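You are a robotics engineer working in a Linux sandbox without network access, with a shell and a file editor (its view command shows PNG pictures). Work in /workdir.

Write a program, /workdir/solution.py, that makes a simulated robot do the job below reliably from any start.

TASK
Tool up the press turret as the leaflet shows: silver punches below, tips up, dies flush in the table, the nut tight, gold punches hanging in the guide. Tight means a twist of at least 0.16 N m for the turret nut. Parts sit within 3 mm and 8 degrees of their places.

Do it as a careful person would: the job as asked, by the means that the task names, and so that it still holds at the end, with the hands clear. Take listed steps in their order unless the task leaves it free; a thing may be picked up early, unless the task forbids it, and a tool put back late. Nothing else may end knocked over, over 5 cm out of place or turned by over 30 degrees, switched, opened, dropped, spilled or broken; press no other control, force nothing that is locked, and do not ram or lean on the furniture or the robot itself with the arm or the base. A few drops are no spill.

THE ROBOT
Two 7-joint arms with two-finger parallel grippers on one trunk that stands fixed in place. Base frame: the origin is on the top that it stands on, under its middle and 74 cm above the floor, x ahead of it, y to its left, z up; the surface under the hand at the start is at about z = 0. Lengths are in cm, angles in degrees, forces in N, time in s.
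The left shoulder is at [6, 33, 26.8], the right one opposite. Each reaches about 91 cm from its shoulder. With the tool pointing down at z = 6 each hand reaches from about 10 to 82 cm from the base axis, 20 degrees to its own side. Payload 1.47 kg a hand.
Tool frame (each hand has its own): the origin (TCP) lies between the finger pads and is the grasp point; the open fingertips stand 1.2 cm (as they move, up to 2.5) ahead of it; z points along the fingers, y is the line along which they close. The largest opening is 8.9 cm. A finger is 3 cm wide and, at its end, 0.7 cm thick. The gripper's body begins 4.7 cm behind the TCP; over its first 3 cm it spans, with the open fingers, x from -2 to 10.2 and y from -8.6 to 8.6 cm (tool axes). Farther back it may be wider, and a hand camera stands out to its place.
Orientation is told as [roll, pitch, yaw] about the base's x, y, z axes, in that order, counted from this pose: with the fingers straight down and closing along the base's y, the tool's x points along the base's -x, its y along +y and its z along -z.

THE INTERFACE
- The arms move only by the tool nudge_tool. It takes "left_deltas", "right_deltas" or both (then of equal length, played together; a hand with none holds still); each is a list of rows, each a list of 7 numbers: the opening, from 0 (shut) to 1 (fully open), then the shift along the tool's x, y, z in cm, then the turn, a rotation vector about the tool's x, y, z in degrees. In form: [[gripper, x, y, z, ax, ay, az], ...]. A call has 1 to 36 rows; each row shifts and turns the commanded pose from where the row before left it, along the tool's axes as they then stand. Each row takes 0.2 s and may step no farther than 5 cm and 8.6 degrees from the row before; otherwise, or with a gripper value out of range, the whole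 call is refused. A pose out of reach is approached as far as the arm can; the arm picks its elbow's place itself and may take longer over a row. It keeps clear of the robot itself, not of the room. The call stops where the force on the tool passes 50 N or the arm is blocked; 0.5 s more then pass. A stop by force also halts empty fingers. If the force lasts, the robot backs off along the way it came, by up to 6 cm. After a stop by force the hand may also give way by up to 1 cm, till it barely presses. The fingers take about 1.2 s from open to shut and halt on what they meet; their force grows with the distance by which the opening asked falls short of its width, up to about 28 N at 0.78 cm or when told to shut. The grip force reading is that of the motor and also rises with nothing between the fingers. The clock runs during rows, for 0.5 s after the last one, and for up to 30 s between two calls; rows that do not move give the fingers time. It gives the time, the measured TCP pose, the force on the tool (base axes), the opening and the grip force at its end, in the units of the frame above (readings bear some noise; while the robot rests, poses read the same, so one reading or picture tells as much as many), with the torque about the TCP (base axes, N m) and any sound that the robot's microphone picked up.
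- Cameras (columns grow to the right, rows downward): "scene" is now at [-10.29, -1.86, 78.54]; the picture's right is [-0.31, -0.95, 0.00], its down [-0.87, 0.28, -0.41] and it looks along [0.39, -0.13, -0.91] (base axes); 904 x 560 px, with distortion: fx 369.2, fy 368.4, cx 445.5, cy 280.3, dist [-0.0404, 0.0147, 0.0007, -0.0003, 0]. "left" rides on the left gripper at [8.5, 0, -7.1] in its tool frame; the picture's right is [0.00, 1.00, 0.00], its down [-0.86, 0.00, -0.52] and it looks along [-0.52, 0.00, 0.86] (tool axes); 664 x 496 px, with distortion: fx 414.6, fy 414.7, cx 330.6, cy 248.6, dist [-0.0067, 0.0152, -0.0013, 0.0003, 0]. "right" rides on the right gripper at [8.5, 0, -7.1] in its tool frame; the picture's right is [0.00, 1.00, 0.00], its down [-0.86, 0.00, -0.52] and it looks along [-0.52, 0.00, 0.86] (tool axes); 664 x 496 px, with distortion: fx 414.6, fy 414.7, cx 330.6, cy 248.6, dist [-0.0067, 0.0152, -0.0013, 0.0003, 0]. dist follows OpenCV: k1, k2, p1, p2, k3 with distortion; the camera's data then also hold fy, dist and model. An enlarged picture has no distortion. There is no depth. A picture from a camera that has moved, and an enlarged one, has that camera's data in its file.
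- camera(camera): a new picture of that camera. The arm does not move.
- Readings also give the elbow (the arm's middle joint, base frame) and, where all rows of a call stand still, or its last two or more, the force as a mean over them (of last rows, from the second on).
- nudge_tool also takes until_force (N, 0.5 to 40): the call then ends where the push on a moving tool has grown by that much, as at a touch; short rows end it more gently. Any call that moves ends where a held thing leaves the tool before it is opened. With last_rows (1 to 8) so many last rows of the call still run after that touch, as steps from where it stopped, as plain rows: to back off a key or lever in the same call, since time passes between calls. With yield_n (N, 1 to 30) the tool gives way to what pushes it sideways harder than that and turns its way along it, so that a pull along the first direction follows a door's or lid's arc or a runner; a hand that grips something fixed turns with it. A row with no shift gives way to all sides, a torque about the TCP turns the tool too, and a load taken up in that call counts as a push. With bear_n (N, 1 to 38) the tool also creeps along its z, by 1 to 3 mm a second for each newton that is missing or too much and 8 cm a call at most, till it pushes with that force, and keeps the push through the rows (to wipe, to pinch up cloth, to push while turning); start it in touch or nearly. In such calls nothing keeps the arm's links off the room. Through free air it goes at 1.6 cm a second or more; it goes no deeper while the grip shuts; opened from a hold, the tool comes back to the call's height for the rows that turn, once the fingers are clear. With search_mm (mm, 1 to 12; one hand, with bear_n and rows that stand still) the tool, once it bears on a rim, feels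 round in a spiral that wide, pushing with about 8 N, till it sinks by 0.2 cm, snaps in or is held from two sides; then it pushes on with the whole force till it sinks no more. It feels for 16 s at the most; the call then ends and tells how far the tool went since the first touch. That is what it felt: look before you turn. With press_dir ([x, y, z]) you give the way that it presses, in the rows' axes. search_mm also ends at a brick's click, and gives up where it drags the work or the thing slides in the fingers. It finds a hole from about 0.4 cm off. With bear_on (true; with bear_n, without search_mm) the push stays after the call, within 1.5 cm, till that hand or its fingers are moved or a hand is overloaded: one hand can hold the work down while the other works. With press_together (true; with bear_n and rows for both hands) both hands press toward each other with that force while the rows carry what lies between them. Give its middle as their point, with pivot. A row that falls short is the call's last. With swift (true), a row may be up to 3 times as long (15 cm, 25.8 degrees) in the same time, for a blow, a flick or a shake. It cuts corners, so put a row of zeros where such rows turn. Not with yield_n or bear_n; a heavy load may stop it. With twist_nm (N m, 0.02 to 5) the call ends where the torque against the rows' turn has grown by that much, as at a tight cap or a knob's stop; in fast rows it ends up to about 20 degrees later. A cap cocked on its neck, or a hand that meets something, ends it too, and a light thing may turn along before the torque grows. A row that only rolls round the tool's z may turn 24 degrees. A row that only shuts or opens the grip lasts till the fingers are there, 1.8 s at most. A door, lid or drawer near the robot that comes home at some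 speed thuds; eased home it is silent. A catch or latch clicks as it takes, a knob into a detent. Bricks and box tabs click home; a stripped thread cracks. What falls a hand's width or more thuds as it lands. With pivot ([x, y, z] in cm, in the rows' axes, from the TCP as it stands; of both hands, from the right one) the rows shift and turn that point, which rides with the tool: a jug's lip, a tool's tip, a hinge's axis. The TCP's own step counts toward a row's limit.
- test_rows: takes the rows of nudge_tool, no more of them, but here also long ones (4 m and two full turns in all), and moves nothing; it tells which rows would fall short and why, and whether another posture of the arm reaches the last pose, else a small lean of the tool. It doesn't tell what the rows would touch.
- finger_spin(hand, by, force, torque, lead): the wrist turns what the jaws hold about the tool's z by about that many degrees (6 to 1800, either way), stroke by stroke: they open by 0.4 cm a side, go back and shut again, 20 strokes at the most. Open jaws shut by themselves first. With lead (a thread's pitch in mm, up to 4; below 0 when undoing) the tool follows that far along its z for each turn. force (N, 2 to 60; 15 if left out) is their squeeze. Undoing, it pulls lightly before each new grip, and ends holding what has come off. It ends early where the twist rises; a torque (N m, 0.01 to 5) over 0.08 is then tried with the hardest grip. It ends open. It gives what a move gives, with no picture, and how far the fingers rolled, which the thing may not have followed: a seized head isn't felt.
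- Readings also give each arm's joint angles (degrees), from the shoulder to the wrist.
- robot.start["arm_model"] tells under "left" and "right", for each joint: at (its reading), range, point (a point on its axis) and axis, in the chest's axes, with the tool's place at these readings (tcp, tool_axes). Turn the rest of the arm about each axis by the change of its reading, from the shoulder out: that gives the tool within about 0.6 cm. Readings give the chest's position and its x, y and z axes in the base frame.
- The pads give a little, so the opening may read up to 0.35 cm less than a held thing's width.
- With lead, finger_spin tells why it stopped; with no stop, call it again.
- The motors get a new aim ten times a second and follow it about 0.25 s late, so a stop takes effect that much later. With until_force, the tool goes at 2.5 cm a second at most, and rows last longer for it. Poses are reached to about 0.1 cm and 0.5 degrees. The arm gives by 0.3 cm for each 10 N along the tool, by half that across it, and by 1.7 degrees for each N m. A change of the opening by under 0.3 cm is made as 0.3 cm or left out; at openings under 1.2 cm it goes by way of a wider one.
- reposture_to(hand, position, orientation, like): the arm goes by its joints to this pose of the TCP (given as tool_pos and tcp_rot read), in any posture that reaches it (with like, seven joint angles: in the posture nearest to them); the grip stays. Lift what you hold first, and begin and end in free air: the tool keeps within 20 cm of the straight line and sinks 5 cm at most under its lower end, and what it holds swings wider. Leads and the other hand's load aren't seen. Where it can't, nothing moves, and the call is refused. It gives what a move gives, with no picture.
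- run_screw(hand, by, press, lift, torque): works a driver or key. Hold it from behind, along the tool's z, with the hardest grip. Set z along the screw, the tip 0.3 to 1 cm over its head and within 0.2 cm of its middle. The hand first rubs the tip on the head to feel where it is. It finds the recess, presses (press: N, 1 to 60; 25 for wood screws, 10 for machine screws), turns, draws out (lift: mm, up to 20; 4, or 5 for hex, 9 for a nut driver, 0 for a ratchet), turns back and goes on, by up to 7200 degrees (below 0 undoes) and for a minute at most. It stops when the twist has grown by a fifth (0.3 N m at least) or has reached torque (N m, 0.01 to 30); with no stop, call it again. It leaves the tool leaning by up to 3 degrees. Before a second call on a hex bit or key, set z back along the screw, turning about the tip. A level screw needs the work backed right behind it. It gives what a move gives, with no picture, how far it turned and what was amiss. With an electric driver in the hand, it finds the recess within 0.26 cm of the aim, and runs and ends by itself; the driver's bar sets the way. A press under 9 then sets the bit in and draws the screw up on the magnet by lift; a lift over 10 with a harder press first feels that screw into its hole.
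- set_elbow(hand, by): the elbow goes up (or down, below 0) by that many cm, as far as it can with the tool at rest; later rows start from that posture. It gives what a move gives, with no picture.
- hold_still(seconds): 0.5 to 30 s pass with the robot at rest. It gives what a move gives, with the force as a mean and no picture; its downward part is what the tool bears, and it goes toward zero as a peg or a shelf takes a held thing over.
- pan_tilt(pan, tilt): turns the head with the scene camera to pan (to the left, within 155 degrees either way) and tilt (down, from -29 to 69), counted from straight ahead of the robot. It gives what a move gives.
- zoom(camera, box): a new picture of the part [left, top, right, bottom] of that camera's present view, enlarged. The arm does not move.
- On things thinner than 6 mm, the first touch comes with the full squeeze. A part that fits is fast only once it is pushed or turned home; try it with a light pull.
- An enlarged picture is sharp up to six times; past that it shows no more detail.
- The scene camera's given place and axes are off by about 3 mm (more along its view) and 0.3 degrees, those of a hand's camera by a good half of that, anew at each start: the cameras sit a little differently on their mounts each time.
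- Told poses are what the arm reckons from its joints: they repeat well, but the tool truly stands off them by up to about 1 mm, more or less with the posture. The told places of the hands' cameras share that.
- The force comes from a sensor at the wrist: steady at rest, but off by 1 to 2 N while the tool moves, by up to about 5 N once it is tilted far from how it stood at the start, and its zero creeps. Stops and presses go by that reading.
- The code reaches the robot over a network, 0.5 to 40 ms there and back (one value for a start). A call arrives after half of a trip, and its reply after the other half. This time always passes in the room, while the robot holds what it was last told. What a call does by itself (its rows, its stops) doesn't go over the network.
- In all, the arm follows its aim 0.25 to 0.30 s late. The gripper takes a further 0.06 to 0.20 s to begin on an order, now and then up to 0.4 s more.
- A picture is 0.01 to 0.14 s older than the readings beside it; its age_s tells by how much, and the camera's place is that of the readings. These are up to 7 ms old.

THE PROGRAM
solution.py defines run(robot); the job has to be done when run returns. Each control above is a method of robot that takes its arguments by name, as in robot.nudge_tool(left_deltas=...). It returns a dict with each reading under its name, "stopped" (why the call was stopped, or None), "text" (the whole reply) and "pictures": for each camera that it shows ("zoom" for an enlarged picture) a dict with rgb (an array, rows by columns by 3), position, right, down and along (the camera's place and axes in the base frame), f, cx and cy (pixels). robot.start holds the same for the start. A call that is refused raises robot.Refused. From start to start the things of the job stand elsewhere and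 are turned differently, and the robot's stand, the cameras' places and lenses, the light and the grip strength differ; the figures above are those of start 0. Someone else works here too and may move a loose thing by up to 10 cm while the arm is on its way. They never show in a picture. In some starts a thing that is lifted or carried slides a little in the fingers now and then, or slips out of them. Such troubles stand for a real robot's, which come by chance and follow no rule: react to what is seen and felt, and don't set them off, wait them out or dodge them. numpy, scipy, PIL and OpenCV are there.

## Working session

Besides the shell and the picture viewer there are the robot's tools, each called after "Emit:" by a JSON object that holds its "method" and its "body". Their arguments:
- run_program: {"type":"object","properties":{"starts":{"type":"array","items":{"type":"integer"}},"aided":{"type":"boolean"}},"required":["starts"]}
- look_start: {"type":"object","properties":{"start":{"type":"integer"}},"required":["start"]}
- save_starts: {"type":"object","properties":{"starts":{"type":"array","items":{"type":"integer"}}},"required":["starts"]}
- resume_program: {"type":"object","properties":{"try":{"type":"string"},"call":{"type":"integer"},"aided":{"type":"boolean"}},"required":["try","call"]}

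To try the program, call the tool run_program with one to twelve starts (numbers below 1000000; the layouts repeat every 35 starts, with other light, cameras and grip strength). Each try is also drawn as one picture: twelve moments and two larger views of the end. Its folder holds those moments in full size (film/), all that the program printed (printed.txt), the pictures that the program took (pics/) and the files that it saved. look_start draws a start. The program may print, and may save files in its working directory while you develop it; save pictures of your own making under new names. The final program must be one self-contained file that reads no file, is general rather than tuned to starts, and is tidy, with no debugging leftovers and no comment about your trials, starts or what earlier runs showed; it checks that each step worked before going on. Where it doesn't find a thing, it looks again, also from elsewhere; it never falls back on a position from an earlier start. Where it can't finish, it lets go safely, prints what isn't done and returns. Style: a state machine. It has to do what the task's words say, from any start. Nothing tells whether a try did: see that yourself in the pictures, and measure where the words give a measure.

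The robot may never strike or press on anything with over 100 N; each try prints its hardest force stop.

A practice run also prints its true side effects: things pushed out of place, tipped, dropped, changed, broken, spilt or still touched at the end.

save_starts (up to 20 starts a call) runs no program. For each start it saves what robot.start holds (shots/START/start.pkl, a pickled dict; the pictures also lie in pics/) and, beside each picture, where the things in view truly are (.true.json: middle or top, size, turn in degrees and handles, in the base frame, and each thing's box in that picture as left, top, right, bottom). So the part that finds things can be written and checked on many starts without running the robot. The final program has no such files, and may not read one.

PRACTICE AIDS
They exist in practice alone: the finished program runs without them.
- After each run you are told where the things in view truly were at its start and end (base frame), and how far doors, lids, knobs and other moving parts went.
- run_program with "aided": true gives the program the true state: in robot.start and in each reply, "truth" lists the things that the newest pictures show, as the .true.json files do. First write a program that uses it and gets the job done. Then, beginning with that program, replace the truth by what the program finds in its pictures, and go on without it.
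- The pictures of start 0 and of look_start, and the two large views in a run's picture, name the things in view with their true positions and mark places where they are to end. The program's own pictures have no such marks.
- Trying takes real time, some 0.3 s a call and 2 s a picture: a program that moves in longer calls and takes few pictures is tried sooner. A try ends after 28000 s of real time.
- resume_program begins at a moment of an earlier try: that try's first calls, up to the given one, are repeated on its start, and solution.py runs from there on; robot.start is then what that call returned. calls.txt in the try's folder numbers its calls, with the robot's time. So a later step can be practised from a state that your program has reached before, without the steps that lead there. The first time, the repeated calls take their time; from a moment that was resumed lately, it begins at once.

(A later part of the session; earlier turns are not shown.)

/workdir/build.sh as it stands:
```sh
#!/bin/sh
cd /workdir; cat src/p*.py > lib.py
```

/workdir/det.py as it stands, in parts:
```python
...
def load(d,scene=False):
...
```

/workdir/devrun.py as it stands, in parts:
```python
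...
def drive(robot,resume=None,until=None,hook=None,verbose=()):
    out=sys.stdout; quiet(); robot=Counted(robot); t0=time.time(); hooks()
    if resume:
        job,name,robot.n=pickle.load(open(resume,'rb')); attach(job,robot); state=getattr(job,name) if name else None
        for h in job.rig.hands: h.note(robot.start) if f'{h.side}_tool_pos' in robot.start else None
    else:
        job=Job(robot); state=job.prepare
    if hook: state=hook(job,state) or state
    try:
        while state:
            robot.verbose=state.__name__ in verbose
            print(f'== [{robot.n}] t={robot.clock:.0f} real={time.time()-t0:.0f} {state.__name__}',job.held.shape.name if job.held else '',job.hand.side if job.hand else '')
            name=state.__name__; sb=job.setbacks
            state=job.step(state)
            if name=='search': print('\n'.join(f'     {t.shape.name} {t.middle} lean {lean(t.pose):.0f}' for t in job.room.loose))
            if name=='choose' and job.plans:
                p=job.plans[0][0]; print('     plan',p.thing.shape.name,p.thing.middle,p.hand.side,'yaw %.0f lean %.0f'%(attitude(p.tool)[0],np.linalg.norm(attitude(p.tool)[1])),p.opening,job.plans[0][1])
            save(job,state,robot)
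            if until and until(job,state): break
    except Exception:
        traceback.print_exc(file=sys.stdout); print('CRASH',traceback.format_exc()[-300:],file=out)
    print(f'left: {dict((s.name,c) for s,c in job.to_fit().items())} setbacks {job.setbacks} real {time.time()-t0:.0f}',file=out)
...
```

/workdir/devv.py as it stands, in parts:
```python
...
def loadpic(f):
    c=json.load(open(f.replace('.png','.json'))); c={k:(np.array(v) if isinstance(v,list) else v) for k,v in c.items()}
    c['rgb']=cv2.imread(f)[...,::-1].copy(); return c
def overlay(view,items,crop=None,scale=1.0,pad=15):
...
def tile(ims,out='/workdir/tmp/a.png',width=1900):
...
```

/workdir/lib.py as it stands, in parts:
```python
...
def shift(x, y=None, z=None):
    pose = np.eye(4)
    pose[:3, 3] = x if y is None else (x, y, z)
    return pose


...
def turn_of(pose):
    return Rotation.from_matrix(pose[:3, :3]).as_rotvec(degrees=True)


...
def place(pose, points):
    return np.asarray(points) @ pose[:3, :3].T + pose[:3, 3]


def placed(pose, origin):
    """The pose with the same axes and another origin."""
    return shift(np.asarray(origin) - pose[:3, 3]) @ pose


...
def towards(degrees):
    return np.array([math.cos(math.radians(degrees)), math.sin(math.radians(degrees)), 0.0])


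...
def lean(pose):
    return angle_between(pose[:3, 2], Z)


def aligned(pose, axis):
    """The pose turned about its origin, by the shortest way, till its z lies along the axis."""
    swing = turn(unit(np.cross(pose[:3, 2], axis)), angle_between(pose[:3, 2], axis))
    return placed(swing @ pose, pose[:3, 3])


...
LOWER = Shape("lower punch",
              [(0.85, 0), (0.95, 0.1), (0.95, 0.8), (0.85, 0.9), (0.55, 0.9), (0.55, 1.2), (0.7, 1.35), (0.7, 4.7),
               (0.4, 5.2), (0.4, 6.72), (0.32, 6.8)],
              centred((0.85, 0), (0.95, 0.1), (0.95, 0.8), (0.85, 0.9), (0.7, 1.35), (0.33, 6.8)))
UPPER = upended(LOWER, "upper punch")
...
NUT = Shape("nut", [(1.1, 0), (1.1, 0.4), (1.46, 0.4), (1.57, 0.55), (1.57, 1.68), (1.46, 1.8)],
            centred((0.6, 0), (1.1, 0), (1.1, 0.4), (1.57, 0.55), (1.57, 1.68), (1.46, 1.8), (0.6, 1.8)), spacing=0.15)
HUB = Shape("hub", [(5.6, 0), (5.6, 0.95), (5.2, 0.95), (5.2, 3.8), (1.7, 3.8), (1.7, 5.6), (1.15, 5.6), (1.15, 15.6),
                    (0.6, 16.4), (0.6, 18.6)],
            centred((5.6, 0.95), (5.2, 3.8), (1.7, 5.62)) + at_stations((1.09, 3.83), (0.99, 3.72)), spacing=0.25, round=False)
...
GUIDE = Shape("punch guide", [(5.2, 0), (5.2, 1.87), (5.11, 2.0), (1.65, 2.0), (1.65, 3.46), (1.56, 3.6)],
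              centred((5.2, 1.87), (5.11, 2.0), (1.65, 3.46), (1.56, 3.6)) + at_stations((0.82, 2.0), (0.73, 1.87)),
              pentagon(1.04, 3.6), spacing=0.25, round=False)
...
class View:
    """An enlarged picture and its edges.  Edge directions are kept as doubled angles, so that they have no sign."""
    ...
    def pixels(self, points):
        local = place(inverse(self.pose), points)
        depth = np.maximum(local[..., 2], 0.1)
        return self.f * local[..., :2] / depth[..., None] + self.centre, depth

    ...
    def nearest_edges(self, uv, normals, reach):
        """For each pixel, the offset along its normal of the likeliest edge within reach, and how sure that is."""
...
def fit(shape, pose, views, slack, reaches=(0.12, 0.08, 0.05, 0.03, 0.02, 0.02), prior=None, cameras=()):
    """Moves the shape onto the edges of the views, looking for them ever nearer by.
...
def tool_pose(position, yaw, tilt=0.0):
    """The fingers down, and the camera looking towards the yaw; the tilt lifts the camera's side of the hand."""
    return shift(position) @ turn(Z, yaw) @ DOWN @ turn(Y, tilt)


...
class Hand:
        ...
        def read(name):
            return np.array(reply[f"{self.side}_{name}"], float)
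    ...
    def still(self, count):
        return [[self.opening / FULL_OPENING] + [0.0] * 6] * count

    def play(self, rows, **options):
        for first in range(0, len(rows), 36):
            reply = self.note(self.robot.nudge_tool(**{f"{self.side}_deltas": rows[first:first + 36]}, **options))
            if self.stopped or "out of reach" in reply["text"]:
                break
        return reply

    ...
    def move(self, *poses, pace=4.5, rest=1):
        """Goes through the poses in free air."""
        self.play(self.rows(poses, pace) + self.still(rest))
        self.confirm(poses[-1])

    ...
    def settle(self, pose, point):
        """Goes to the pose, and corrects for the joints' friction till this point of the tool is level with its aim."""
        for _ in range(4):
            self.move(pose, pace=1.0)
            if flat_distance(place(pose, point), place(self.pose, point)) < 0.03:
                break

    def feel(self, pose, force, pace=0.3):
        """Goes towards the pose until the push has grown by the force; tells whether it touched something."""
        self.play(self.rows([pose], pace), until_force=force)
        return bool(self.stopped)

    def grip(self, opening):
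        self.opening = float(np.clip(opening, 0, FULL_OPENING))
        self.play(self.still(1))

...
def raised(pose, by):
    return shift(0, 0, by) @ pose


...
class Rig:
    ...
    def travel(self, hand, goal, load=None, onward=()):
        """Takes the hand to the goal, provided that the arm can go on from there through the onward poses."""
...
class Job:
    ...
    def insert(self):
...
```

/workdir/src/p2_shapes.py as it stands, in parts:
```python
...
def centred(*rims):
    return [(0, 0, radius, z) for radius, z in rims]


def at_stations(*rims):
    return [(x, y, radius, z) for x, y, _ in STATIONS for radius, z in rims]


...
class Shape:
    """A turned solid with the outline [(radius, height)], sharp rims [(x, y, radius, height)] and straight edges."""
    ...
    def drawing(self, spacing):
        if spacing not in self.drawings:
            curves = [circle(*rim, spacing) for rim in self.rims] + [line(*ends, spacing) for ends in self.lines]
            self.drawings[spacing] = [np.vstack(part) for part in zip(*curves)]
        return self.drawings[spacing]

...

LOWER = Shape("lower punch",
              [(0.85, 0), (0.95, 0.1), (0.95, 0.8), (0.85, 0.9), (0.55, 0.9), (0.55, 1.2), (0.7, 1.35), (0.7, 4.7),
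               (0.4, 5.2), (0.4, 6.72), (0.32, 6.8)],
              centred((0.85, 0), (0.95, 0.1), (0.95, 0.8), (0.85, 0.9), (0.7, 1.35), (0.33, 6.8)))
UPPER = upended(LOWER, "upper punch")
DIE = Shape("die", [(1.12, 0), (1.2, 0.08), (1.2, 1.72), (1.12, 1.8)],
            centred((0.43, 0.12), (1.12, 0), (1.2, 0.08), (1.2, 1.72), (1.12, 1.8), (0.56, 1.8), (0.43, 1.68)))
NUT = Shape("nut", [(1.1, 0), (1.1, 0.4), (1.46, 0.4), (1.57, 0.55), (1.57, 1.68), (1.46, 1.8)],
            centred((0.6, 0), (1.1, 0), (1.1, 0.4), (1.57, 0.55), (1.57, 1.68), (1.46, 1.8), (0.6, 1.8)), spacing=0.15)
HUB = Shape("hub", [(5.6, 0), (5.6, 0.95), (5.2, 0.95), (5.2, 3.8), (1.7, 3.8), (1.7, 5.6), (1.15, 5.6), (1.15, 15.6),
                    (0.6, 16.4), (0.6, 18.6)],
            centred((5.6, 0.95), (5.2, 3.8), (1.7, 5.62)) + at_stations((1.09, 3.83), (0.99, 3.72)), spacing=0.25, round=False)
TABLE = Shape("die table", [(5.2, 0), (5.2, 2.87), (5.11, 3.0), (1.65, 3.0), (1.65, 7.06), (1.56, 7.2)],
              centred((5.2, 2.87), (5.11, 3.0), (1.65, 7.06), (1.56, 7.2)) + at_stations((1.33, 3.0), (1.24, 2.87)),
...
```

```bash
cd /workdir && awk '/== \[300\]/,/== \[452\]/' runs/020_start1/log.txt | grep -v "settle\|choose\|carry" | sed 's/stopped in row.*/STOP/; s/T \[[^]]*\]//' | cut -c1-170; echo; awk '/== \[487\]/,/XXX/' runs/020_start1/log.txt | grep  "fit\|STOP\|stopped\|tool went" | sed 's/stopped in row.*/STOP/; s/T \[[^]]*\]//' | cut -c1-170
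```

```text
== [300] t=484 real=616 insert die left
      fit line_up die: [ 21.87 -14.08  10.97] lean 0.7 yaw 15.3 score 0.73/0.67 moved [-0.03  0.05  0.1 ] [-0.55 -0.17 -0.  ]
      fit line_up die table: [ 25.5  -12.91   6.49] lean 0.1 yaw -90.0 score 0.31/0.00 moved [0.11 0.03 0.09] [-0.    0.05  0.1 ]
      feel [304] at [ 21.75 -14.18  12.32] err [-0.05  0.02  0.04] F [-1.4 -0.9 -1. ]  w 2.39 
      grip [305] at [ 21.81 -14.17  12.29] err  F [ 0.3  0.  -0.8]  w 3.17 
== [306] t=492 real=636 check  left
      fit check die: [ 21.88 -14.09   7.9 ] lean 0.6 yaw 15.0 score 0.49/0.68 moved [-0.08 -0.02  0.21] [ 0.11 -0.61 -0.  ]
     plan die [18.92 12.24  1.74] right yaw 165 lean 5 4.4 None
== [307] t=492 real=637 fetch  left
      fit sight die: [18.94 12.21  0.81] lean 0.0 yaw 0.0 score 0.77/0.75 moved [ 0.   -0.02  0.01] [-0. -0.  0.]
      feel [315] at [19.24 12.19  4.28] err [ 0.07  0.04 -0.03] F [-0.5  0.5 -0.6]  w 4.37 
      grip [320] at [19.14 12.21  4.27] err  F [-0.4  0.3 -0.6]  w 2.39 
== [323] t=525 real=681 insert die right
      fit line_up die: [22.87 -9.88 11.04] lean 0.3 yaw -53.0 score 0.77/0.85 moved [-0.18  0.11  0.07] [-0.39  0.04  0.  ]
      fit line_up die table: [ 25.47 -13.04   6.42] lean 0.0 yaw -90.4 score 0.25/0.00 moved [ 0.08 -0.09  0.02] [ 0.    0.01 -0.29]
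      feel [329] at [23.4  -9.92 12.26] err [0.04 0.06 0.08] F [-3.8  0.4  0.7]  w 2.39 
      grip [330] at [23.4  -9.92 12.25] err  F [-0.7  0.4 -0.7]  w 3.2 
== [331] t=535 real=709 check  right
      fit check die: [23.29 -9.89  7.9 ] lean 0.6 yaw -52.9 score 0.51/0.79 moved [-0.01  0.11  0.28] [-0.58 -0.24  0.  ]
     plan die [25.42  6.05  1.77] left yaw 33 lean 6 3.5 None
== [332] t=535 real=710 fetch  right
      fit sight die: [25.36  6.06  0.81] lean 0.0 yaw -0.0 score 0.69/0.72 moved [-0.    0.01  0.01] [ 0.02 -0.01  0.  ]
      feel [344] at [25.19  5.89  4.31] err [ 0.04 -0.03 -0.01] F [ 0.1  0.1 -0.8]  w 3.48 
      grip [346] at [25.14  5.9   4.3 ] err  F [ 0.2 -0.2 -0.8]  w 2.39 
== [349] t=568 real=761 insert die left
      fit line_up die: [ 25.35 -16.69  11.08] lean 0.2 yaw 89.8 score 0.77/0.80 moved [-0.02 -0.04  0.1 ] [ 0.05  0.19 -0.  ]
      fit line_up die table: [ 25.41 -12.87   6.48] lean 0.0 yaw -90.1 score 0.32/0.00 moved [0.03 0.08 0.08] [-0.03  0.   -0.06]
      feel [352] at [ 25.39 -16.88  12.33] err [-0.02 -0.06  0.08] F [ 0.6 -4.  -0.5]  w 2.39 
      grip [353] at [ 25.39 -16.78  12.24] err  F [ 0.1 -0.3 -0.7]  w 3.2 
== [354] t=575 real=785 check  left
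      fit check die: [ 25.4  -16.69   7.95] lean 0.6 yaw 89.9 score 0.49/0.74 moved [-0.   -0.09  0.27] [ 0.65  0.04 -0.  ]
     plan die [43.76 -8.34  1.41] left yaw -1 lean 13 4.4 None
== [355] t=575 real=786 fetch  left
      fit sight die: [43.09 -8.37  0.56] lean 29.4 yaw 0.0 score 0.42/0.04 moved [-0.01 -0.03 -0.05] [-0.54  1.41  0.3 ]
      feel [360] at [44.58 -8.39  3.82] err [-0.05 -0.   -0.02] F [ 0.  -0.5 -0.4]  w 4.39 
      grip [365] at [44.59 -8.42  3.84] err  F [-0.1 -0.6 -0.1]  w 2.39 
== [369] t=600 real=823 insert die left
      fit line_up die: [27.53 -9.95 10.94] lean 0.4 yaw -127.7 score 0.33/0.30 moved [0.03 0.   0.04] [ 0.42 -0.3  -0.  ]
      fit line_up die table: [ 25.44 -12.93   6.59] lean 0.0 yaw -90.2 score 0.52/0.00 moved [0.06 0.02 0.19] [ 0.01  0.03 -0.08]
   [375] nudge_tool: ["STOP
      feel [375] at [27.82 -9.74 12.93] err [-0.01 -0.09  0.38] F [ 0.2 -1.3 -0.2]  w 2.39 STOP
   [376] nudge_tool: ['the left tool went since the first touch: [-0.22, 0.03, -0.47]', 'STOP
      grip [377] at [27.54 -9.8  12.42] err  F [-0.2 -0.8 -0.4]  w 3.2 
== [378] t=618 real=920 check  left
      fit check die: [27.57 -9.81  7.94] lean 0.5 yaw -127.7 score 0.49/0.75 moved [-0.07  0.11  0.16] [-0.52  0.02 -0.  ]
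     plan die [ 43.74 -13.61   1.4 ] left yaw -2 lean 1 4.4 [0, 12.5, 25]
== [379] t=618 real=922 fetch  left
      fit sight die: [ 43.03 -13.6    0.59] lean 30.5 yaw 0.0 score 0.38/0.13 moved [ 0.03 -0.01 -0.03] [-0.93  1.47  0.54]
      feel [385] at [ 43.42 -13.66   3.84] err [-0.04 -0.06 -0.06] F [ 0.3 -0.2 -0.8]  w 4.39 
      grip [390] at [ 43.45 -13.63   3.88] err  F [ 0.1 -0.4 -0.7]  w 2.37 
== [391] t=639 real=945 set_aside die left
   [394] nudge_tool: ["STOP
      feel [394] at [39.55 -2.18  3.94] err [-0.02 -0.06  0.14] F [-0.3 -0.1  0.7]  w 2.37 STOP
      grip [395] at [39.55 -2.18  3.93] err  F [-0.2 -0.1  0. ]  w 3.17 
      examine [38.91 -0.98  1.7 ] -> ('die', array([38.95, -1.07,  1.78]), 0)
     plan die [38.95 -1.07  1.78] left yaw 177 lean 6 4.4 None
== [405] t=664 real=987 fetch  left
      fit sight die: [38.99 -1.09  0.81] lean 0.0 yaw 0.0 score 0.72/0.68 moved [-0.01 -0.02  0.01] [-0.01  0.01  0.  ]
      feel [411] at [39.26 -1.07  4.39] err [-0.01  0.04  0.08] F [ 0.1 -0.4 -0.6]  w 4.39 
      grip [416] at [39.3  -1.06  4.26] err  F [-0.2  0.   0.4]  w 2.39 
== [419] t=682 real=1021 insert die left
      fit line_up die: [ 29.02 -14.05  11.08] lean 0.4 yaw 149.9 score 0.78/0.89 moved [ 0.06 -0.01  0.09] [-0.15  0.16  0.  ]
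      fit line_up die table: [ 25.34 -12.87   6.44] lean 0.0 yaw -89.8 score 0.41/0.00 moved [-0.04  0.08  0.04] [ 0.02 -0.02  0.28]
      feel [425] at [ 29.2  -14.18  12.37] err [ 0.12 -0.02  0.15] F [ 2.7 -1.5 -0.4]  w 2.39 
      grip [426] at [ 29.01 -14.16  12.3 ] err  F [ 0.3 -0.2 -0.5]  w 3.2 
== [427] t=691 real=1043 check  left
      fit check die: [ 29.   -14.04   7.89] lean 0.7 yaw 150.2 score 0.43/0.71 moved [ 0.1  -0.03  0.24] [0.3  0.67 0.  ]
     plan punch guide [ 37.26 -40.17   2.68] right yaw 111 lean 0 5.3 None
== [428] t=691 real=1044 fetch  left
      fit sight punch guide: [ 37.29 -40.21   0.84] lean 0.2 yaw 54.1 score 0.68/0.00 moved [ 0.03 -0.04  0.04] [0.2  0.06 0.22]
      feel [437] at [ 37.3  -40.19   5.54] err [ 0.01  0.02 -0.02] F [-0.6  0.  -0.8]  w 5.33 
      grip [439] at [ 37.33 -40.24   5.58] err  F [-2.1  0.4  1.6]  w 3.28 
== [442] t=716 real=1080 insert punch guide right
      fit line_up punch guide: [ 25.29 -12.9   20.81] lean 0.6 yaw -165.3 score 0.74/0.00 moved [-0.08  0.09 -0.06] [ 0.48 -0.15 -3.36]
      feel [448] at [ 25.51 -12.99  19.46] err [ 0.03 -0.03  0.06] F [-0.3  0.5 -5.1]  w 3.28 
   [449] nudge_tool: ["STOP
      feel [449] at [ 25.53 -12.98  18.7 ] err [ 0.05 -0.02  0.45] F [-0.2  0.3 -3.3]  w 3.28 STOP
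      grip [450] at [ 25.53 -13.    18.7 ] err  F [-0.5  0.  -0.8]  w 4.11 
== [451] t=730 real=1117 check  right
      fit check punch guide: [ 25.42 -12.97  13.89] lean 0.1 yaw -162.3 score 0.70/0.00 moved [ 0.04 -0.02  0.29] [ 0.05  0.07 -0.3 ]

      fit line_up upper punch: [ 21.92 -14.04  17.3 ] lean 0.4 yaw -162.3 score 0.63/0.84 moved [-0.    0.07  0.02] [ 0.21 -0.03  0.  ]
      fit line_up punch guide: [ 25.27 -13.    13.61] lean 0.0 yaw -162.2 score 0.35/0.00 moved [-0.12 -0.05  0.01] [-0.    0.    0.02]
      fit check upper punch: [ 21.77 -14.16   9.96] lean 0.7 yaw -162.2 score 0.38/0.00 moved [ 0.06 -0.02  0.25] [0.14 0.71 0.  ]
      fit sight upper punch: [ 25.12 -24.66   0.8 ] lean 0.1 yaw 0.0 score 0.67/0.39 moved [-0.04 -0.04  0.  ] [ 0.08  0.03 -0.  ]
      fit line_up upper punch: [23.1  -9.85 17.2 ] lean 0.5 yaw 122.9 score 0.52/0.74 moved [-0.05  0.02  0.07] [-0.47  0.25 -0.  ]
      fit line_up punch guide: [ 25.32 -12.84  13.61] lean 0.0 yaw -162.4 score 0.40/0.00 moved [-0.07  0.1   0.01] [ 0.    0.   -0.11]
      fit check upper punch: [23.17 -9.85  9.98] lean 0.6 yaw 122.6 score 0.39/0.11 moved [ 0.02 -0.04  0.26] [ 0.53  0.17 -0.  ]
      fit sight upper punch: [ 20.83 -25.1    0.8 ] lean 0.0 yaw -0.0 score 0.64/0.39 moved [0.01 0.   0.  ] [ 0.   -0.05 -0.  ]
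      fit line_up upper punch: [ 25.39 -16.69  17.25] lean 0.2 yaw 92.9 score 0.59/0.64 moved [-0.03  0.    0.07] [ 0.03 -0.1  -0.  ]
      fit line_up punch guide: [ 25.36 -12.87  13.7 ] lean 0.0 yaw -161.9 score 0.40/0.00 moved [-0.02  0.08  0.1 ] [ 0.02 -0.03  0.38]
      fit check upper punch: [ 25.4  -16.61  10.01] lean 0.4 yaw 93.1 score 0.48/0.80 moved [ 0.02 -0.01  0.22] [ 0.35 -0.09  0.  ]
      fit sight upper punch: [ 28.52 -40.94   0.8 ] lean 0.0 yaw 0.0 score 0.60/0.04 moved [-0.03 -0.03  0.  ] [ 0.02  0.02 -0.  ]
      fit line_up upper punch: [27.55 -9.77 17.13] lean 0.3 yaw -124.6 score 0.58/0.61 moved [0.01 0.09 0.06] [ 0.16  0.21 -0.  ]
      fit line_up punch guide: [ 25.38 -12.94  13.68] lean 0.0 yaw -162.4 score 0.31/0.00 moved [-0.01  0.01  0.08] [-0.01  0.01 -0.14]
      fit check upper punch: [27.58 -9.91 10.06] lean 0.5 yaw -124.9 score 0.47/0.79 moved [-0.01  0.03  0.28] [0.19 0.51 0.  ]
      fit sight upper punch: [ 19.18 -36.24   0.8 ] lean 0.0 yaw -0.0 score 0.63/0.60 moved [-0.07 -0.04 -0.  ] [ 0.02 -0.01 -0.  ]
      fit line_up upper punch: [ 28.98 -14.13  17.12] lean 0.6 yaw 160.2 score 0.50/0.69 moved [0.03 0.01 0.04] [ 0.06  0.42 -0.  ]
      fit line_up punch guide: [ 25.37 -12.96  13.72] lean 0.0 yaw -162.2 score 0.35/0.00 moved [-0.01 -0.02  0.12] [0.   0.01 0.06]
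      fit check upper punch: [ 28.98 -14.02  10.05] lean 0.5 yaw 160.3 score 0.39/0.58 moved [0.06 0.11 0.22] [ 0.51 -0.03  0.  ]
```

```bash
cd /workdir && grep -n zoom runs/020_start1/calls.txt | awk '{print $1}' | tr '\n' ' '; ls runs/020_start1/pics/*.png | xargs -n1 basename | tr '\n' ' '; ls runs/020_start1/*.pkl | xargs -n1 basename | sed 's/state_//;s/.pkl//' | tr '\n' ' '
```

```text
6:6 7:7 10:10 13:13 16:16 19:19 22:22 25:25 30:30 33:33 36:36 39:39 42:42 45:45 48:48 49:49 50:50 51:51 54:54 55:55 56:56 57:57 60:60 61:61 62:62 63:63 66:66 67:67 68:68 69:69 72:72 73:73 74:74 75:75 81:81 82:82 83:83 84:84 87:87 90:90 93:93 96:96 99:99 102:102 105:105 108:108 111:111 116:116 129:129 132:132 135:135 138:138 151:151 160:160 166:166 178:178 186:186 192:192 202:202 210:210 213:213 226:226 234:234 237:237 250:250 258:258 261:261 275:275 284:284 287:287 301:301 307:307 313:313 324:324 332:332 339:339 350:350 355:355 358:358 370:370 379:379 383:383 399:399 402:402 405:405 408:408 420:420 428:428 433:433 443:443 452:452 455:455 466:466 477:477 480:480 490:490 499:499 504:504 518:518 527:527 530:530 542:542 551:551 554:554 568:568 577:577 580:580 594:594 602:602 131_zoom.png 137_zoom.png 152_zoom.png 156_zoom.png 159_zoom.png 162_zoom.png 177_zoom.png 187_zoom.png 194_zoom.png 207_zoom.png 216_zoom.png 223_zoom.png 233_zoom.png 242_zoom.png 245_zoom.png 259_zoom.png 268_zoom.png 271_zoom.png 285_zoom.png 293_zoom.png 296_zoom.png 311_zoom.png 321_zoom.png 324_zoom.png 339_zoom.png 345_zoom.png 351_zoom.png 363_zoom.png 371_zoom.png 379_zoom.png 390_zoom.png 396_zoom.png 399_zoom.png 411_zoom.png 421_zoom.png 425_zoom.png 442_zoom.png 445_zoom.png 448_zoom.png 452_zoom.png 464_zoom.png 472_zoom.png 477_zoom.png 488_zoom.png 497_zoom.png 500_zoom.png 512_zoom.png 525_zoom.png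 528_zoom.png 538_zoom.png 548_zoom.png 553_zoom.png 567_zoom.png 577_zoom.png 580_zoom.png 592_zoom.png 601_zoom.png 604_zoom.png 619_zoom.png 628_zoom.png 631_zoom.png 645_zoom.png 653_zoom.png 0121 0135 0147 0150 0159 0160 0174 0177 0185 0186 0199 0201 0209 0210 0223 0225 0233 0234 0247 0249 0257 0258 0272 0274 0283 0284 0298 0300 0306 0307 0321 0323 0331 0332 0347 0349 0354 0355 0366 0369 0378 0379 0391 0405 0417 0419 0427 0428 0440 0442 0451 0452 0463 0465 0471 0476 0477 0487 0489 0498 0499 0515 0517 0526 0527 0539 0541 0550 0551 0565 0567 0576 0577 0591 0593 0601 0602 0604 
```

```bash
cd /workdir && cat > t24.py <<'EOF'
from devrun import *
from devv import *
import json
job,name,n=pickle.load(open('runs/020_start1/state_0602.pkl','rb'))
cams={h.side:h.camera for h in job.rig.hands}
ims=[]
for f,side,items in (('268','left',[(LOWER,shift(28.96,-14.03,6.2)),(HUB,job.room.hub.pose)]),('525','right',[(NUT,shift(25.46,-13.06,17.5)),(GUIDE,raised([t for t in job.room.fitted if t.shape is GUIDE][0].pose,0.2))])):
    p=loadpic(f'runs/020_start1/pics/{f}_zoom.png'); print(f,p['position'],p['f'])
    v=View(cams[side],p)
    its=[]
    for sh,pose in items:
        r=fit(sh,pose,[v],(0.1,0.1,0.1,0.3,0.3,1),reaches=(0.3,0.2,0.12,0.08,0.05,0.03,0.02)); print(sh.name,r.pose[:3,3],r.score); its.append((sh,r.pose))
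    ims.append(overlay(v,its,scale=1.4))
tile(ims)
EOF
python3 t24.py
```

```text
268 [34.68 -0.71 16.62] 834.0
lower punch [ 28.82 -13.91   6.15] 0.07421951004889796
hub [ 25.44 -12.94   0.96] 0.5932081676128257
525 [ 29.32 -20.7   33.51] 1389.1
nut [ 25.5  -13.15  17.75] 0.5782313343553463
punch guide [ 25.44 -13.04  13.89] 0.5937834933228642
```

View /workdir/tmp/a.png

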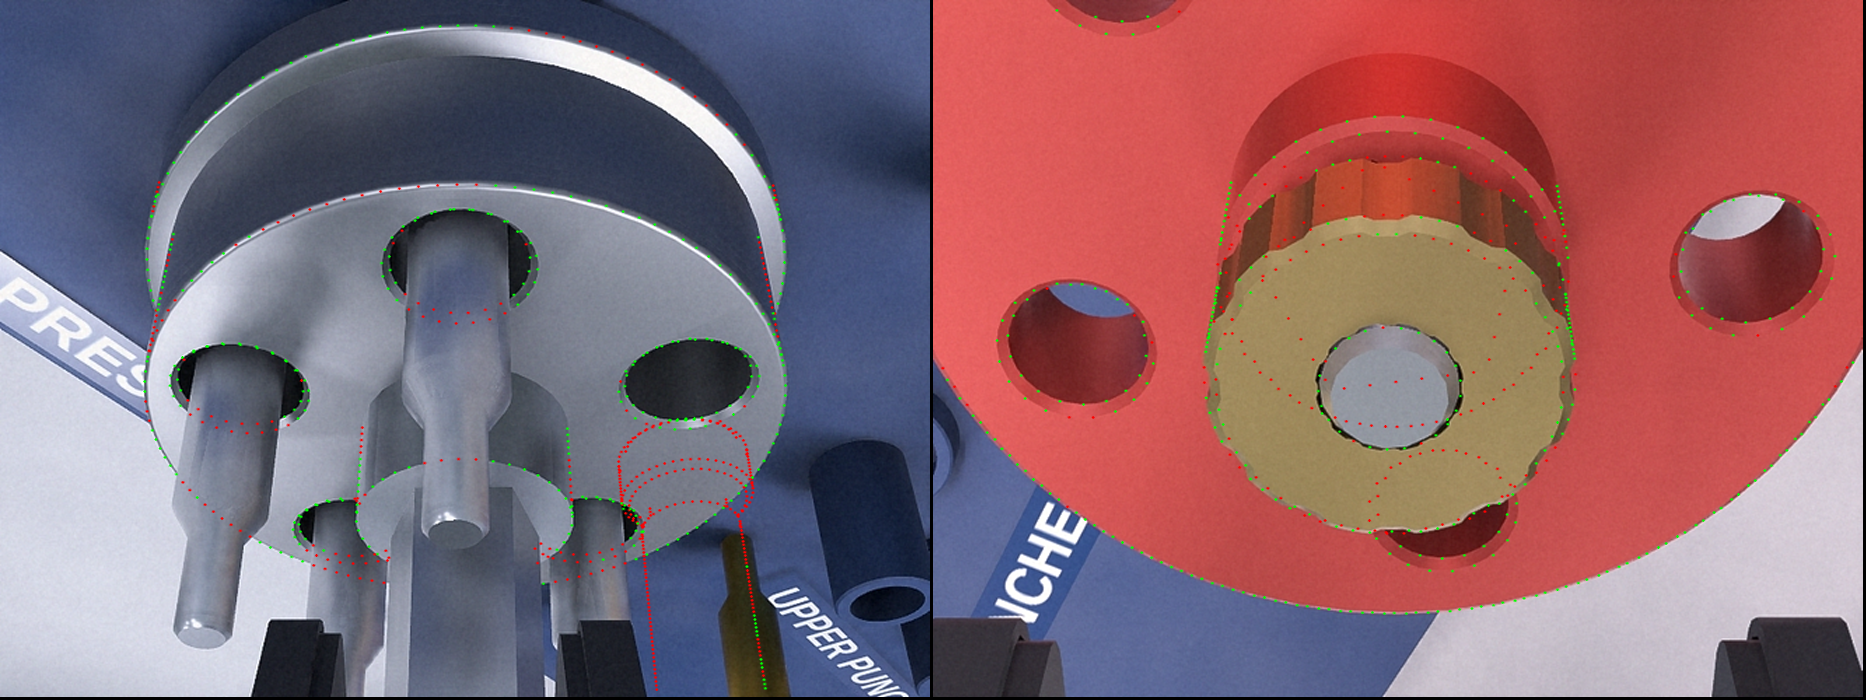

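```bash
cd /workdir && cat > solution.py <<'EOF'
import sys; sys.path.insert(0,'/workdir')
from devrun import *
def hook(job,state):
    rig=job.rig; h=rig.hands[1]; hub=job.room.hub.pose[:3,3]
    h.grip(0)
    def touch(name,corner,yaw,tilt):
        t=tool_pose(np.zeros(3),yaw,tilt); t=placed(t,corner-place(t,(1.5 if tilt<0 else 0,0,2.45)))
        rig.travel(h,raised(t,1.5)); h.settle(raised(t,0.7),np.zeros(3))
        h.feel(raised(t,-0.6),3,pace=0.04); h.play(h.still(3))
        print('TOUCH',name,place(h.pose,(1.5 if tilt<0 else 0,0,2.45)),h.force)
        h.move(raised(h.pose,3))
    touch('mat',np.array([hub[0]+6.5,hub[1]-7.5,0.8]),126,-25) if 0 else None
    touch('face',hub+4.7*towards(-54)+3.9*Z,126,-25)
    touch('stud',hub+18.6*Z,126,0)
    touch('mat',np.array([20.0,-2.0,0.8]),126,0)
    touch('mat',np.array([20.0,-2.0,0.8]),126,-25)
    return None
def run(robot): drive(robot,resume='/workdir/runs/017_start1/state_0111.pkl',hook=hook,until=lambda j,s:True)
EOF
sed -i 's/if hook: state=hook(job,state) or state/if hook: state=hook(job,state)/' devrun.py
```

```text
(no output)
```

Emit:
{"method": "resume_program", "body": {"try": "017_start1", "call": 111}}

```text
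start 1: the program ran to its end; ended at 225 s after 35 calls; force stops 0; side effects: none; picture: runs/021_start1/film.png
truly, at the start (base frame, cm): die table middle [37.4, -26.5, 4.4], turned -90.0 degrees; punch guide middle [37.4, -40.2, 2.6], turned -90.0 degrees; lower punch middle [34.4, -9.1, 4.2], turned 5.0 degrees; turret die middle [43.8, -13.7, 1.4], turned -59.0 degrees; upper punch middle [25.2, -24.7, 4.2], turned 155.0 degrees; lower punch middle [33.7, -1.6, 4.2], turned -142.0 degrees; turret die middle [25.5, 6.0, 1.7], turned -38.0 degrees; upper punch middle [19.2, -36.3, 4.2], turned 101.0 degrees; lower punch middle [31.4, 5.3, 4.2], turned 77.0 degrees; turret die middle [19.0, 12.2, 1.7], turned -175.0 degrees; upper punch middle [20.9, -25.1, 4.2], turned 171.0 degrees; lower punch middle [36.9, 12.8, 4.2], turned -108.0 degrees; turret die middle [41.7, -3.7, 1.7], turned -11.0 degrees; upper punch middle [34.0, -17.0, 4.2], turned 89.0 degrees; lower punch middle [20.9, 18.5, 4.2], turned 63.0 degrees; turret die middle [43.9, -8.4, 1.4], turned -25.0 degrees
truly, at the end (base frame, cm): die table middle [37.4, -26.5, 4.4], turned -90.0 degrees; punch guide middle [37.4, -40.2, 2.6], turned -90.0 degrees; lower punch middle [34.4, -9.1, 4.2], turned 5.0 degrees; turret die middle [43.8, -13.7, 1.4], turned -60.0 degrees; upper punch middle [25.2, -24.7, 4.2], turned 155.0 degrees; lower punch middle [33.7, -1.6, 4.2], turned -142.0 degrees; turret die middle [25.5, 6.0, 1.7], turned -38.0 degrees; lower punch middle [31.4, 5.3, 4.2], turned 77.0 degrees; turret die middle [19.0, 12.2, 1.7], turned -175.0 degrees; upper punch middle [20.9, -25.1, 4.2], turned 171.0 degrees; lower punch middle [36.9, 12.8, 4.2],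 turned -108.0 degrees; turret die middle [41.7, -3.7, 1.7], turned -11.0 degrees; lower punch middle [20.9, 18.5, 4.2], turned 63.0 degrees; turret die middle [43.9, -8.4, 1.4], turned -25.0 degrees; upper punch middle [28.6, -41.0, 4.2], turned 14.0 degrees; turret nut middle [38.5, -13.0, 1.7], turned -90.0 degrees
left: {'lower punch': 5, 'die table': 1, 'die': 5, 'punch guide': 1, 'nut': 1, 'upper punch': 5} setbacks 0 real 105
```

```bash
cd /workdir && grep TOUCH runs/021_start1/log.txt
```

```text
TOUCH face [ 28.13 -16.75   4.8 ] [0.1 0.3 0.4]
TOUCH stud [ 25.38 -12.96  19.4 ] [-0.1  0.5 -0.1]
TOUCH mat [19.98 -1.98  0.81] [-0.5  0.1  1.4]
TOUCH mat [20.2  -1.92  1.69] [-0.1  0.3  0.1]
```

```bash
cd /workdir && python3 - <<'EOF'
s=open('src/p2_shapes.py').read()
a=s.index('HUB = Shape('); b=s.index('TABLE = Shape(')
s=s[:a]+'''HUB = Shape("hub", [(5.6, 0), (5.6, 1.1), (5.2, 1.1), (5.2, 4.0), (1.7, 4.0), (1.7, 5.8), (1.2, 5.8), (1.2, 15.6),
                    (0.6, 16.4), (0.6, 18.6)],
            centred((5.6, 1.1), (5.2, 4.0), (1.7, 5.8)) + at_stations((1.09, 4.0), (0.99, 3.9)), spacing=0.25, round=False)
'''+s[b:]
open('src/p2_shapes.py','w').write(s)
EOF
./build.sh; cat > t25.py <<'EOF'
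from devrun import *
from devv import *
import json,glob
job,name,n=pickle.load(open('runs/020_start1/state_0602.pkl','rb'))
cams={h.side:h.camera for h in job.rig.hands}
fs=sorted(glob.glob('runs/017_start1/pics/*zoom.png')); P=[loadpic(f) for f in fs]
hubs={}; allv={}
for side,ps in (('right',P[2:8]),('left',P[8:14])):
    c=cams[side]; c.fix=np.eye(4); c.offset=np.zeros(3)
    vs=[View(c,p) for p in ps]
    r=fit(HUB,job.room.hub.pose,vs,(0.5,0.5,0.001,0.2,0.2,3),cameras=[c],reaches=(0.4,0.3,0.3,0.2,0.2,0.15,0.1,0.07,0.05,0.03,0.02,0.02))
    print(side,r.pose[:3,3],lean(r.pose),r.score,'fix',c.fix[:3,3],turn_of(c.fix)); hubs[side]=aligned(r.pose,Z); allv[side]=vs
for f,side in (('156','left'),('159','left'),('268','left'),('259','left'),('187','right'),('194','right'),('216','left'),('233','right'),('242','right')):
  for side in ('left','right'):
    try: p=loadpic(f'runs/020_start1/pics/{f}_zoom.png')
    except Exception: continue
    v=View(cams[side],p); r=fit(HUB,hubs[side],[v],(0.3,0.3,0.3,0.1,0.1,1),reaches=(0.3,0.2,0.12,0.08,0.05,0.03,0.02))
    print(f,side,p['position'],r.pose[:3,3]-hubs[side][:3,3],round(r.score,2))
def scan(mk,r0,z0):
    best=[]
    for dr in np.arange(-0.15,0.16,0.03):
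        for dz in np.arange(-0.45,0.46,0.03):
            sh=Shape('x',HUB.outline,mk((r0+dr,z0+dz)),spacing=0.2,round=False); tot=0;n=0
            for side in allv:
                for v in allv[side]:
                    pts,t=sh.drawing(0.2); pts=place(hubs[side],pts); uv,d=v.pixels(pts); al=v.pixels(pts+0.01*t@hubs[side][:3,:3].T)[0]-uv
                    nn=al[:,::-1]*(1,-1)/np.linalg.norm(al,axis=1,keepdims=True); o,s=v.nearest_edges(uv,nn,1.0); tot+=s.sum(); n+=len(s)
            best.append((round(tot/n,2),round(r0+dr,2),round(z0+dz,2)))
    print((r0,z0),sorted(best)[::-1][:7])
scan(centred,5.6,1.1);scan(centred,5.2,4.0);scan(centred,1.7,5.8);scan(at_stations,1.05,4.0)
EOF
python3 t25.py | sed 's/np.float[36][24]//g'
```

```text
right [ 25.39 -12.95   0.8 ] 0.2848842306446996 0.6674973977855756 fix [ 0.06  0.03 -0.2 ] [-0.1  -0.02  0.02]
left [ 25.47 -12.94   0.8 ] 0.22819120804934068 0.7022025342417094 fix [ 0.15  0.14 -0.3 ] [-0.04  0.04 -0.05]
156 left [49.5  10.35 38.47] [-0.  0.  0.] 0.0
156 right [49.5  10.35 38.47] [0. 0. 0.] 0.0
159 left [47.48 21.31 38.45] [-0.  0.  0.] 0.0
159 right [47.48 21.31 38.45] [0. 0. 0.] 0.0
268 left [34.68 -0.71 16.62] [0.1  0.06 0.14] 0.56
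268 right [34.68 -0.71 16.62] [0.07 0.11 0.01] 0.56
259 left [34.7  -0.71 14.29] [0.12 0.07 0.13] 0.53
259 right [34.7  -0.71 14.29] [ 0.09  0.13 -0.  ] 0.53
187 left [ 10.78 -13.71  18.22] [0.02 0.04 0.12] 0.66
187 right [ 10.78 -13.71  18.22] [ 0.12 -0.07 -0.01] 0.66
194 left [ 42.89 -16.82  15.1 ] [-0.09 -0.27  0.26] 0.67
194 right [ 42.89 -16.82  15.1 ] [ 0.03 -0.15  0.14] 0.67
216 left [16.22 -0.79 16.46] [-0.03  0.17  0.26] 0.63
216 right [16.22 -0.79 16.46] [-0.02  0.08  0.13] 0.64
233 left [ 25.59 -28.21  14.48] [ 0.02 -0.09  0.15] 0.52
233 right [ 25.59 -28.21  14.48] [ 0.21 -0.04  0.02] 0.52
242 left [ 25.5  -28.25  16.52] [ 0.   -0.06  0.14] 0.57
242 right [ 25.5  -28.25  16.52] [ 0.2  -0.02  0.01] 0.57
(5.6, 1.1) [((0.46), (5.6), (1.19)), ((0.46), (5.6), (1.16)), ((0.45), (5.6), (1.28)), ((0.45), (5.6), (1.25)), ((0.45), (5.6), (1.22)), ((0.45), (5.6), (1.13)), ((0.45), (5.6), (1.1))]
(5.2, 4.0) [((0.69), (5.2), (3.97)), ((0.68), (5.2), (4.0)), ((0.67), (5.2), (3.94)), ((0.66), (5.2), (4.03)), ((0.64), (5.2), (3.91)), ((0.63), (5.17), (4.06)), ((0.62), (5.17), (4.09))]
(1.7, 5.8) [((0.41), (1.7), (5.86)), ((0.41), (1.7), (5.83)), ((0.41), (1.7), (5.8)), ((0.41), (1.7), (5.77)), ((0.41), (1.7), (5.74)), ((0.4), (1.7), (5.71)), ((0.39), (1.7), (5.89))]
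(1.05, 4.0) [((0.66), (1.08), (4.03)), ((0.65), (1.08), (4.06)), ((0.65), (1.08), (4.0)), ((0.64), (1.08), (3.97)), ((0.63), (1.08), (4.09)), ((0.62), (1.08), (3.94)), ((0.6), (1.08), (4.12))]
```

```bash
cd /workdir && awk '/== \[160\]/{exit} {print}' runs/020_start1/log.txt | grep -v "settle" | sed 's/stopped in row.*/STOP/; s/T \[[^]]*\]//' | cut -c1-330; grep "test:" runs/020_start1/log.txt | cut -c1-330
```

```text
== [111] t=0 real=0 fetch  right
      fit sight lower punch: [36.84 12.82  0.8 ] lean 0.0 yaw 0.0 score 0.62/0.61 moved [-0.01 -0.01  0.  ] [ 0.03  0.01 -0.  ]
      feel [118] at [36.94 12.8   6.23] err [ 0.1  -0.01  0.07] F [-0.8 -0.2  0.1]  w 3.43 
      grip [120] at [36.82 12.83  6.09] err  F [-0.8 -0.1  1.4]  w 1.35 
== [121] t=187 real=18 carry lower punch left
== [121] t=187 real=18 set_aside lower punch left
      feel [124] at [38.95 13.96  6.11] err [ 0.03 -0.06  0.07] F [-0.8  0.2  1.5]  w 1.35 
      grip [125] at [38.94 13.98  6.  ] err  F [-0.6 -0.4  0.2]  w 2.16 
      examine [38.93 14.02  4.2 ] -> ('lower punch', array([38.89, 14.  ,  4.27]), 0)
== [135] t=210 real=48 choose  left
     plan lower punch [38.89 14.    4.27] left yaw -119 lean 18 3.4 None
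== [135] t=210 real=49 fetch  left
      fit sight lower punch: [38.91 13.99  0.8 ] lean 0.1 yaw 0.0 score 0.61/0.64 moved [-0.04 -0.06  0.  ] [ 0.05  0.08 -0.  ]
      feel [142] at [39.47 15.09  6.32] err [-0.04  0.02 -0.03] F [-0.5 -0.3 -0.3]  w 3.41 
      grip [146] at [39.48 15.08  6.37] err  F [-0.5 -0.4 -0.2]  w 1.35 
== [147] t=227 real=69 carry lower punch left
== [150] t=238 real=84 insert lower punch left
      fit line_up lower punch: [ 21.87 -14.05   6.12] lean 0.5 yaw -0.0 score 0.51/0.74 moved [ 0.07  0.06 -0.14] [-0.04 -0.01  0.  ]
      fit line_up hub: [ 25.46 -12.91   0.93] lean 0.0 yaw -90.1 score 0.56/0.00 moved [0.07 0.04 0.13] [ 0.02 -0.02 -0.12]
   [156] nudge_tool: ["STOP
      feel [156] at [ 20.64 -14.13  10.4 ] err [ 0.03 -0.    2.31] F [ 0.2  0.  -1.6]  w 1.35 STOP
   [157] nudge_tool: ['the left tool went since the first touch: [-0.23, 0.2, -0.56]', 'STOP
      grip [158] at [ 20.93 -13.93   8.13] err  F [ 0.1 -0.2 -0.9]  w 2.16 
== [159] t=266 real=214 check  left
      fit check lower punch: [ 21.89 -14.08   2.61] lean 0.1 yaw -0.1 score 0.39/0.51 moved [-0.02 -0.02  0.08] [ 0.07 -0.1  -0.  ]
```

```bash
cd /workdir && cat > t26.py <<'EOF'
from devrun import *
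from devv import *
import json,glob
job,name,n=pickle.load(open('runs/020_start1/state_0602.pkl','rb'))
cams={h.side:h.camera for h in job.rig.hands}
fs=sorted(glob.glob('runs/020_start1/pics/*zoom.png'))
calls=[int(l.split()[0]) for l in open('runs/020_start1/calls.txt') if 'zoom' in l and int(l.split()[0])>111]
print(len(fs),len(calls)); M=dict(zip(calls,fs[len(fs)-len(calls):]))
ims=[]
for call,side,sh,pose in ((250,'left',LOWER,shift(28.96,-14.03,6.23)),(237,'left',LOWER,shift(33.59,-1.56,0.8)),(480,'right',UPPER,shift(33.9,-16.97,0.8)),(466,'right',NUT,shift(25.31,-12.91,21.08))):
    p=loadpic(M[call]); v=View(cams[side],p)
    r=fit(sh,pose,[v],(0.05,0.05,0.02,0.3,0.3,1)); print(M[call],r.pose[:3,3],r.score)
    ims.append(overlay(v,[(sh,r.pose)],crop=True,scale=1.8,pad=25))
tile(ims)
EOF
python3 t26.py
```

```text
63 62
runs/020_start1/pics/285_zoom.png [ 28.97 -14.02   6.23] 0.5431618432909181
runs/020_start1/pics/271_zoom.png [33.59 -1.56  0.8 ] 0.6156383473445616
runs/020_start1/pics/528_zoom.png [ 33.93 -16.99   0.81] 0.6874112282358408
runs/020_start1/pics/512_zoom.png [ 25.29 -12.87  21.1 ] 0.49937050343856854
```

View /workdir/tmp/a.png

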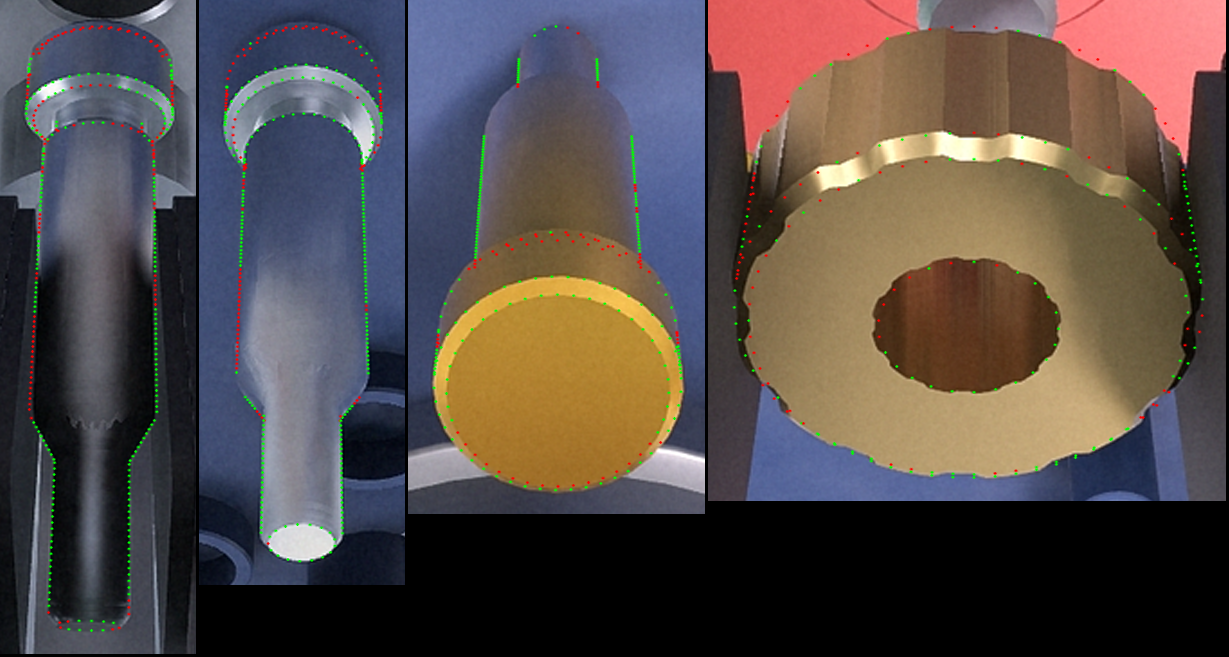

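```bash
cd /workdir && python3 - <<'EOF'
s=open('src/p2_shapes.py').read()
a=s.index('LOWER = Shape('); b=s.index('UPPER = ')
s=s[:a]+'''LOWER = Shape("lower punch",
              [(0.85, 0), (0.95, 0.1), (0.95, 0.9), (0.85, 1.0), (0.55, 1.0), (0.55, 1.3), (0.7, 1.45), (0.7, 4.75),
               (0.4, 5.25), (0.4, 6.72), (0.32, 6.8)],
              centred((0.85, 0), (0.95, 0.1), (0.95, 0.9), (0.85, 1.0), (0.7, 1.45), (0.33, 6.8)))
'''+s[b:]
a=s.index('NUT = Shape('); b=s.index('HUB = Shape(')
s=s[:a]+'''NUT = Shape("nut", [(1.1, 0), (1.1, 0.4), (1.48, 0.4), (1.6, 0.52), (1.6, 1.68), (1.48, 1.8)],
            centred((0.62, 0), (1.1, 0), (1.1, 0.4), (1.59, 0.52), (1.59, 1.68), (1.48, 1.8), (0.62, 1.8)), spacing=0.15)
'''+s[b:]
s=s.replace("[(5.6, 0), (5.6, 1.1), (5.2, 1.1),","[(5.6, 0), (5.6, 1.2), (5.2, 1.2),").replace("centred((5.6, 1.1),","centred((5.6, 1.2),")
open('src/p2_shapes.py','w').write(s)
EOF
./build.sh; python3 t26.py
```

```text
63 62
runs/020_start1/pics/285_zoom.png [ 29.05 -14.05   6.19] 0.5836821954807458
runs/020_start1/pics/271_zoom.png [33.64 -1.61  0.8 ] 0.6512803599956761
runs/020_start1/pics/528_zoom.png [ 33.92 -16.98   0.81] 0.7679141194557758
runs/020_start1/pics/512_zoom.png [ 25.28 -12.9   21.08] 0.5719114470831641
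```

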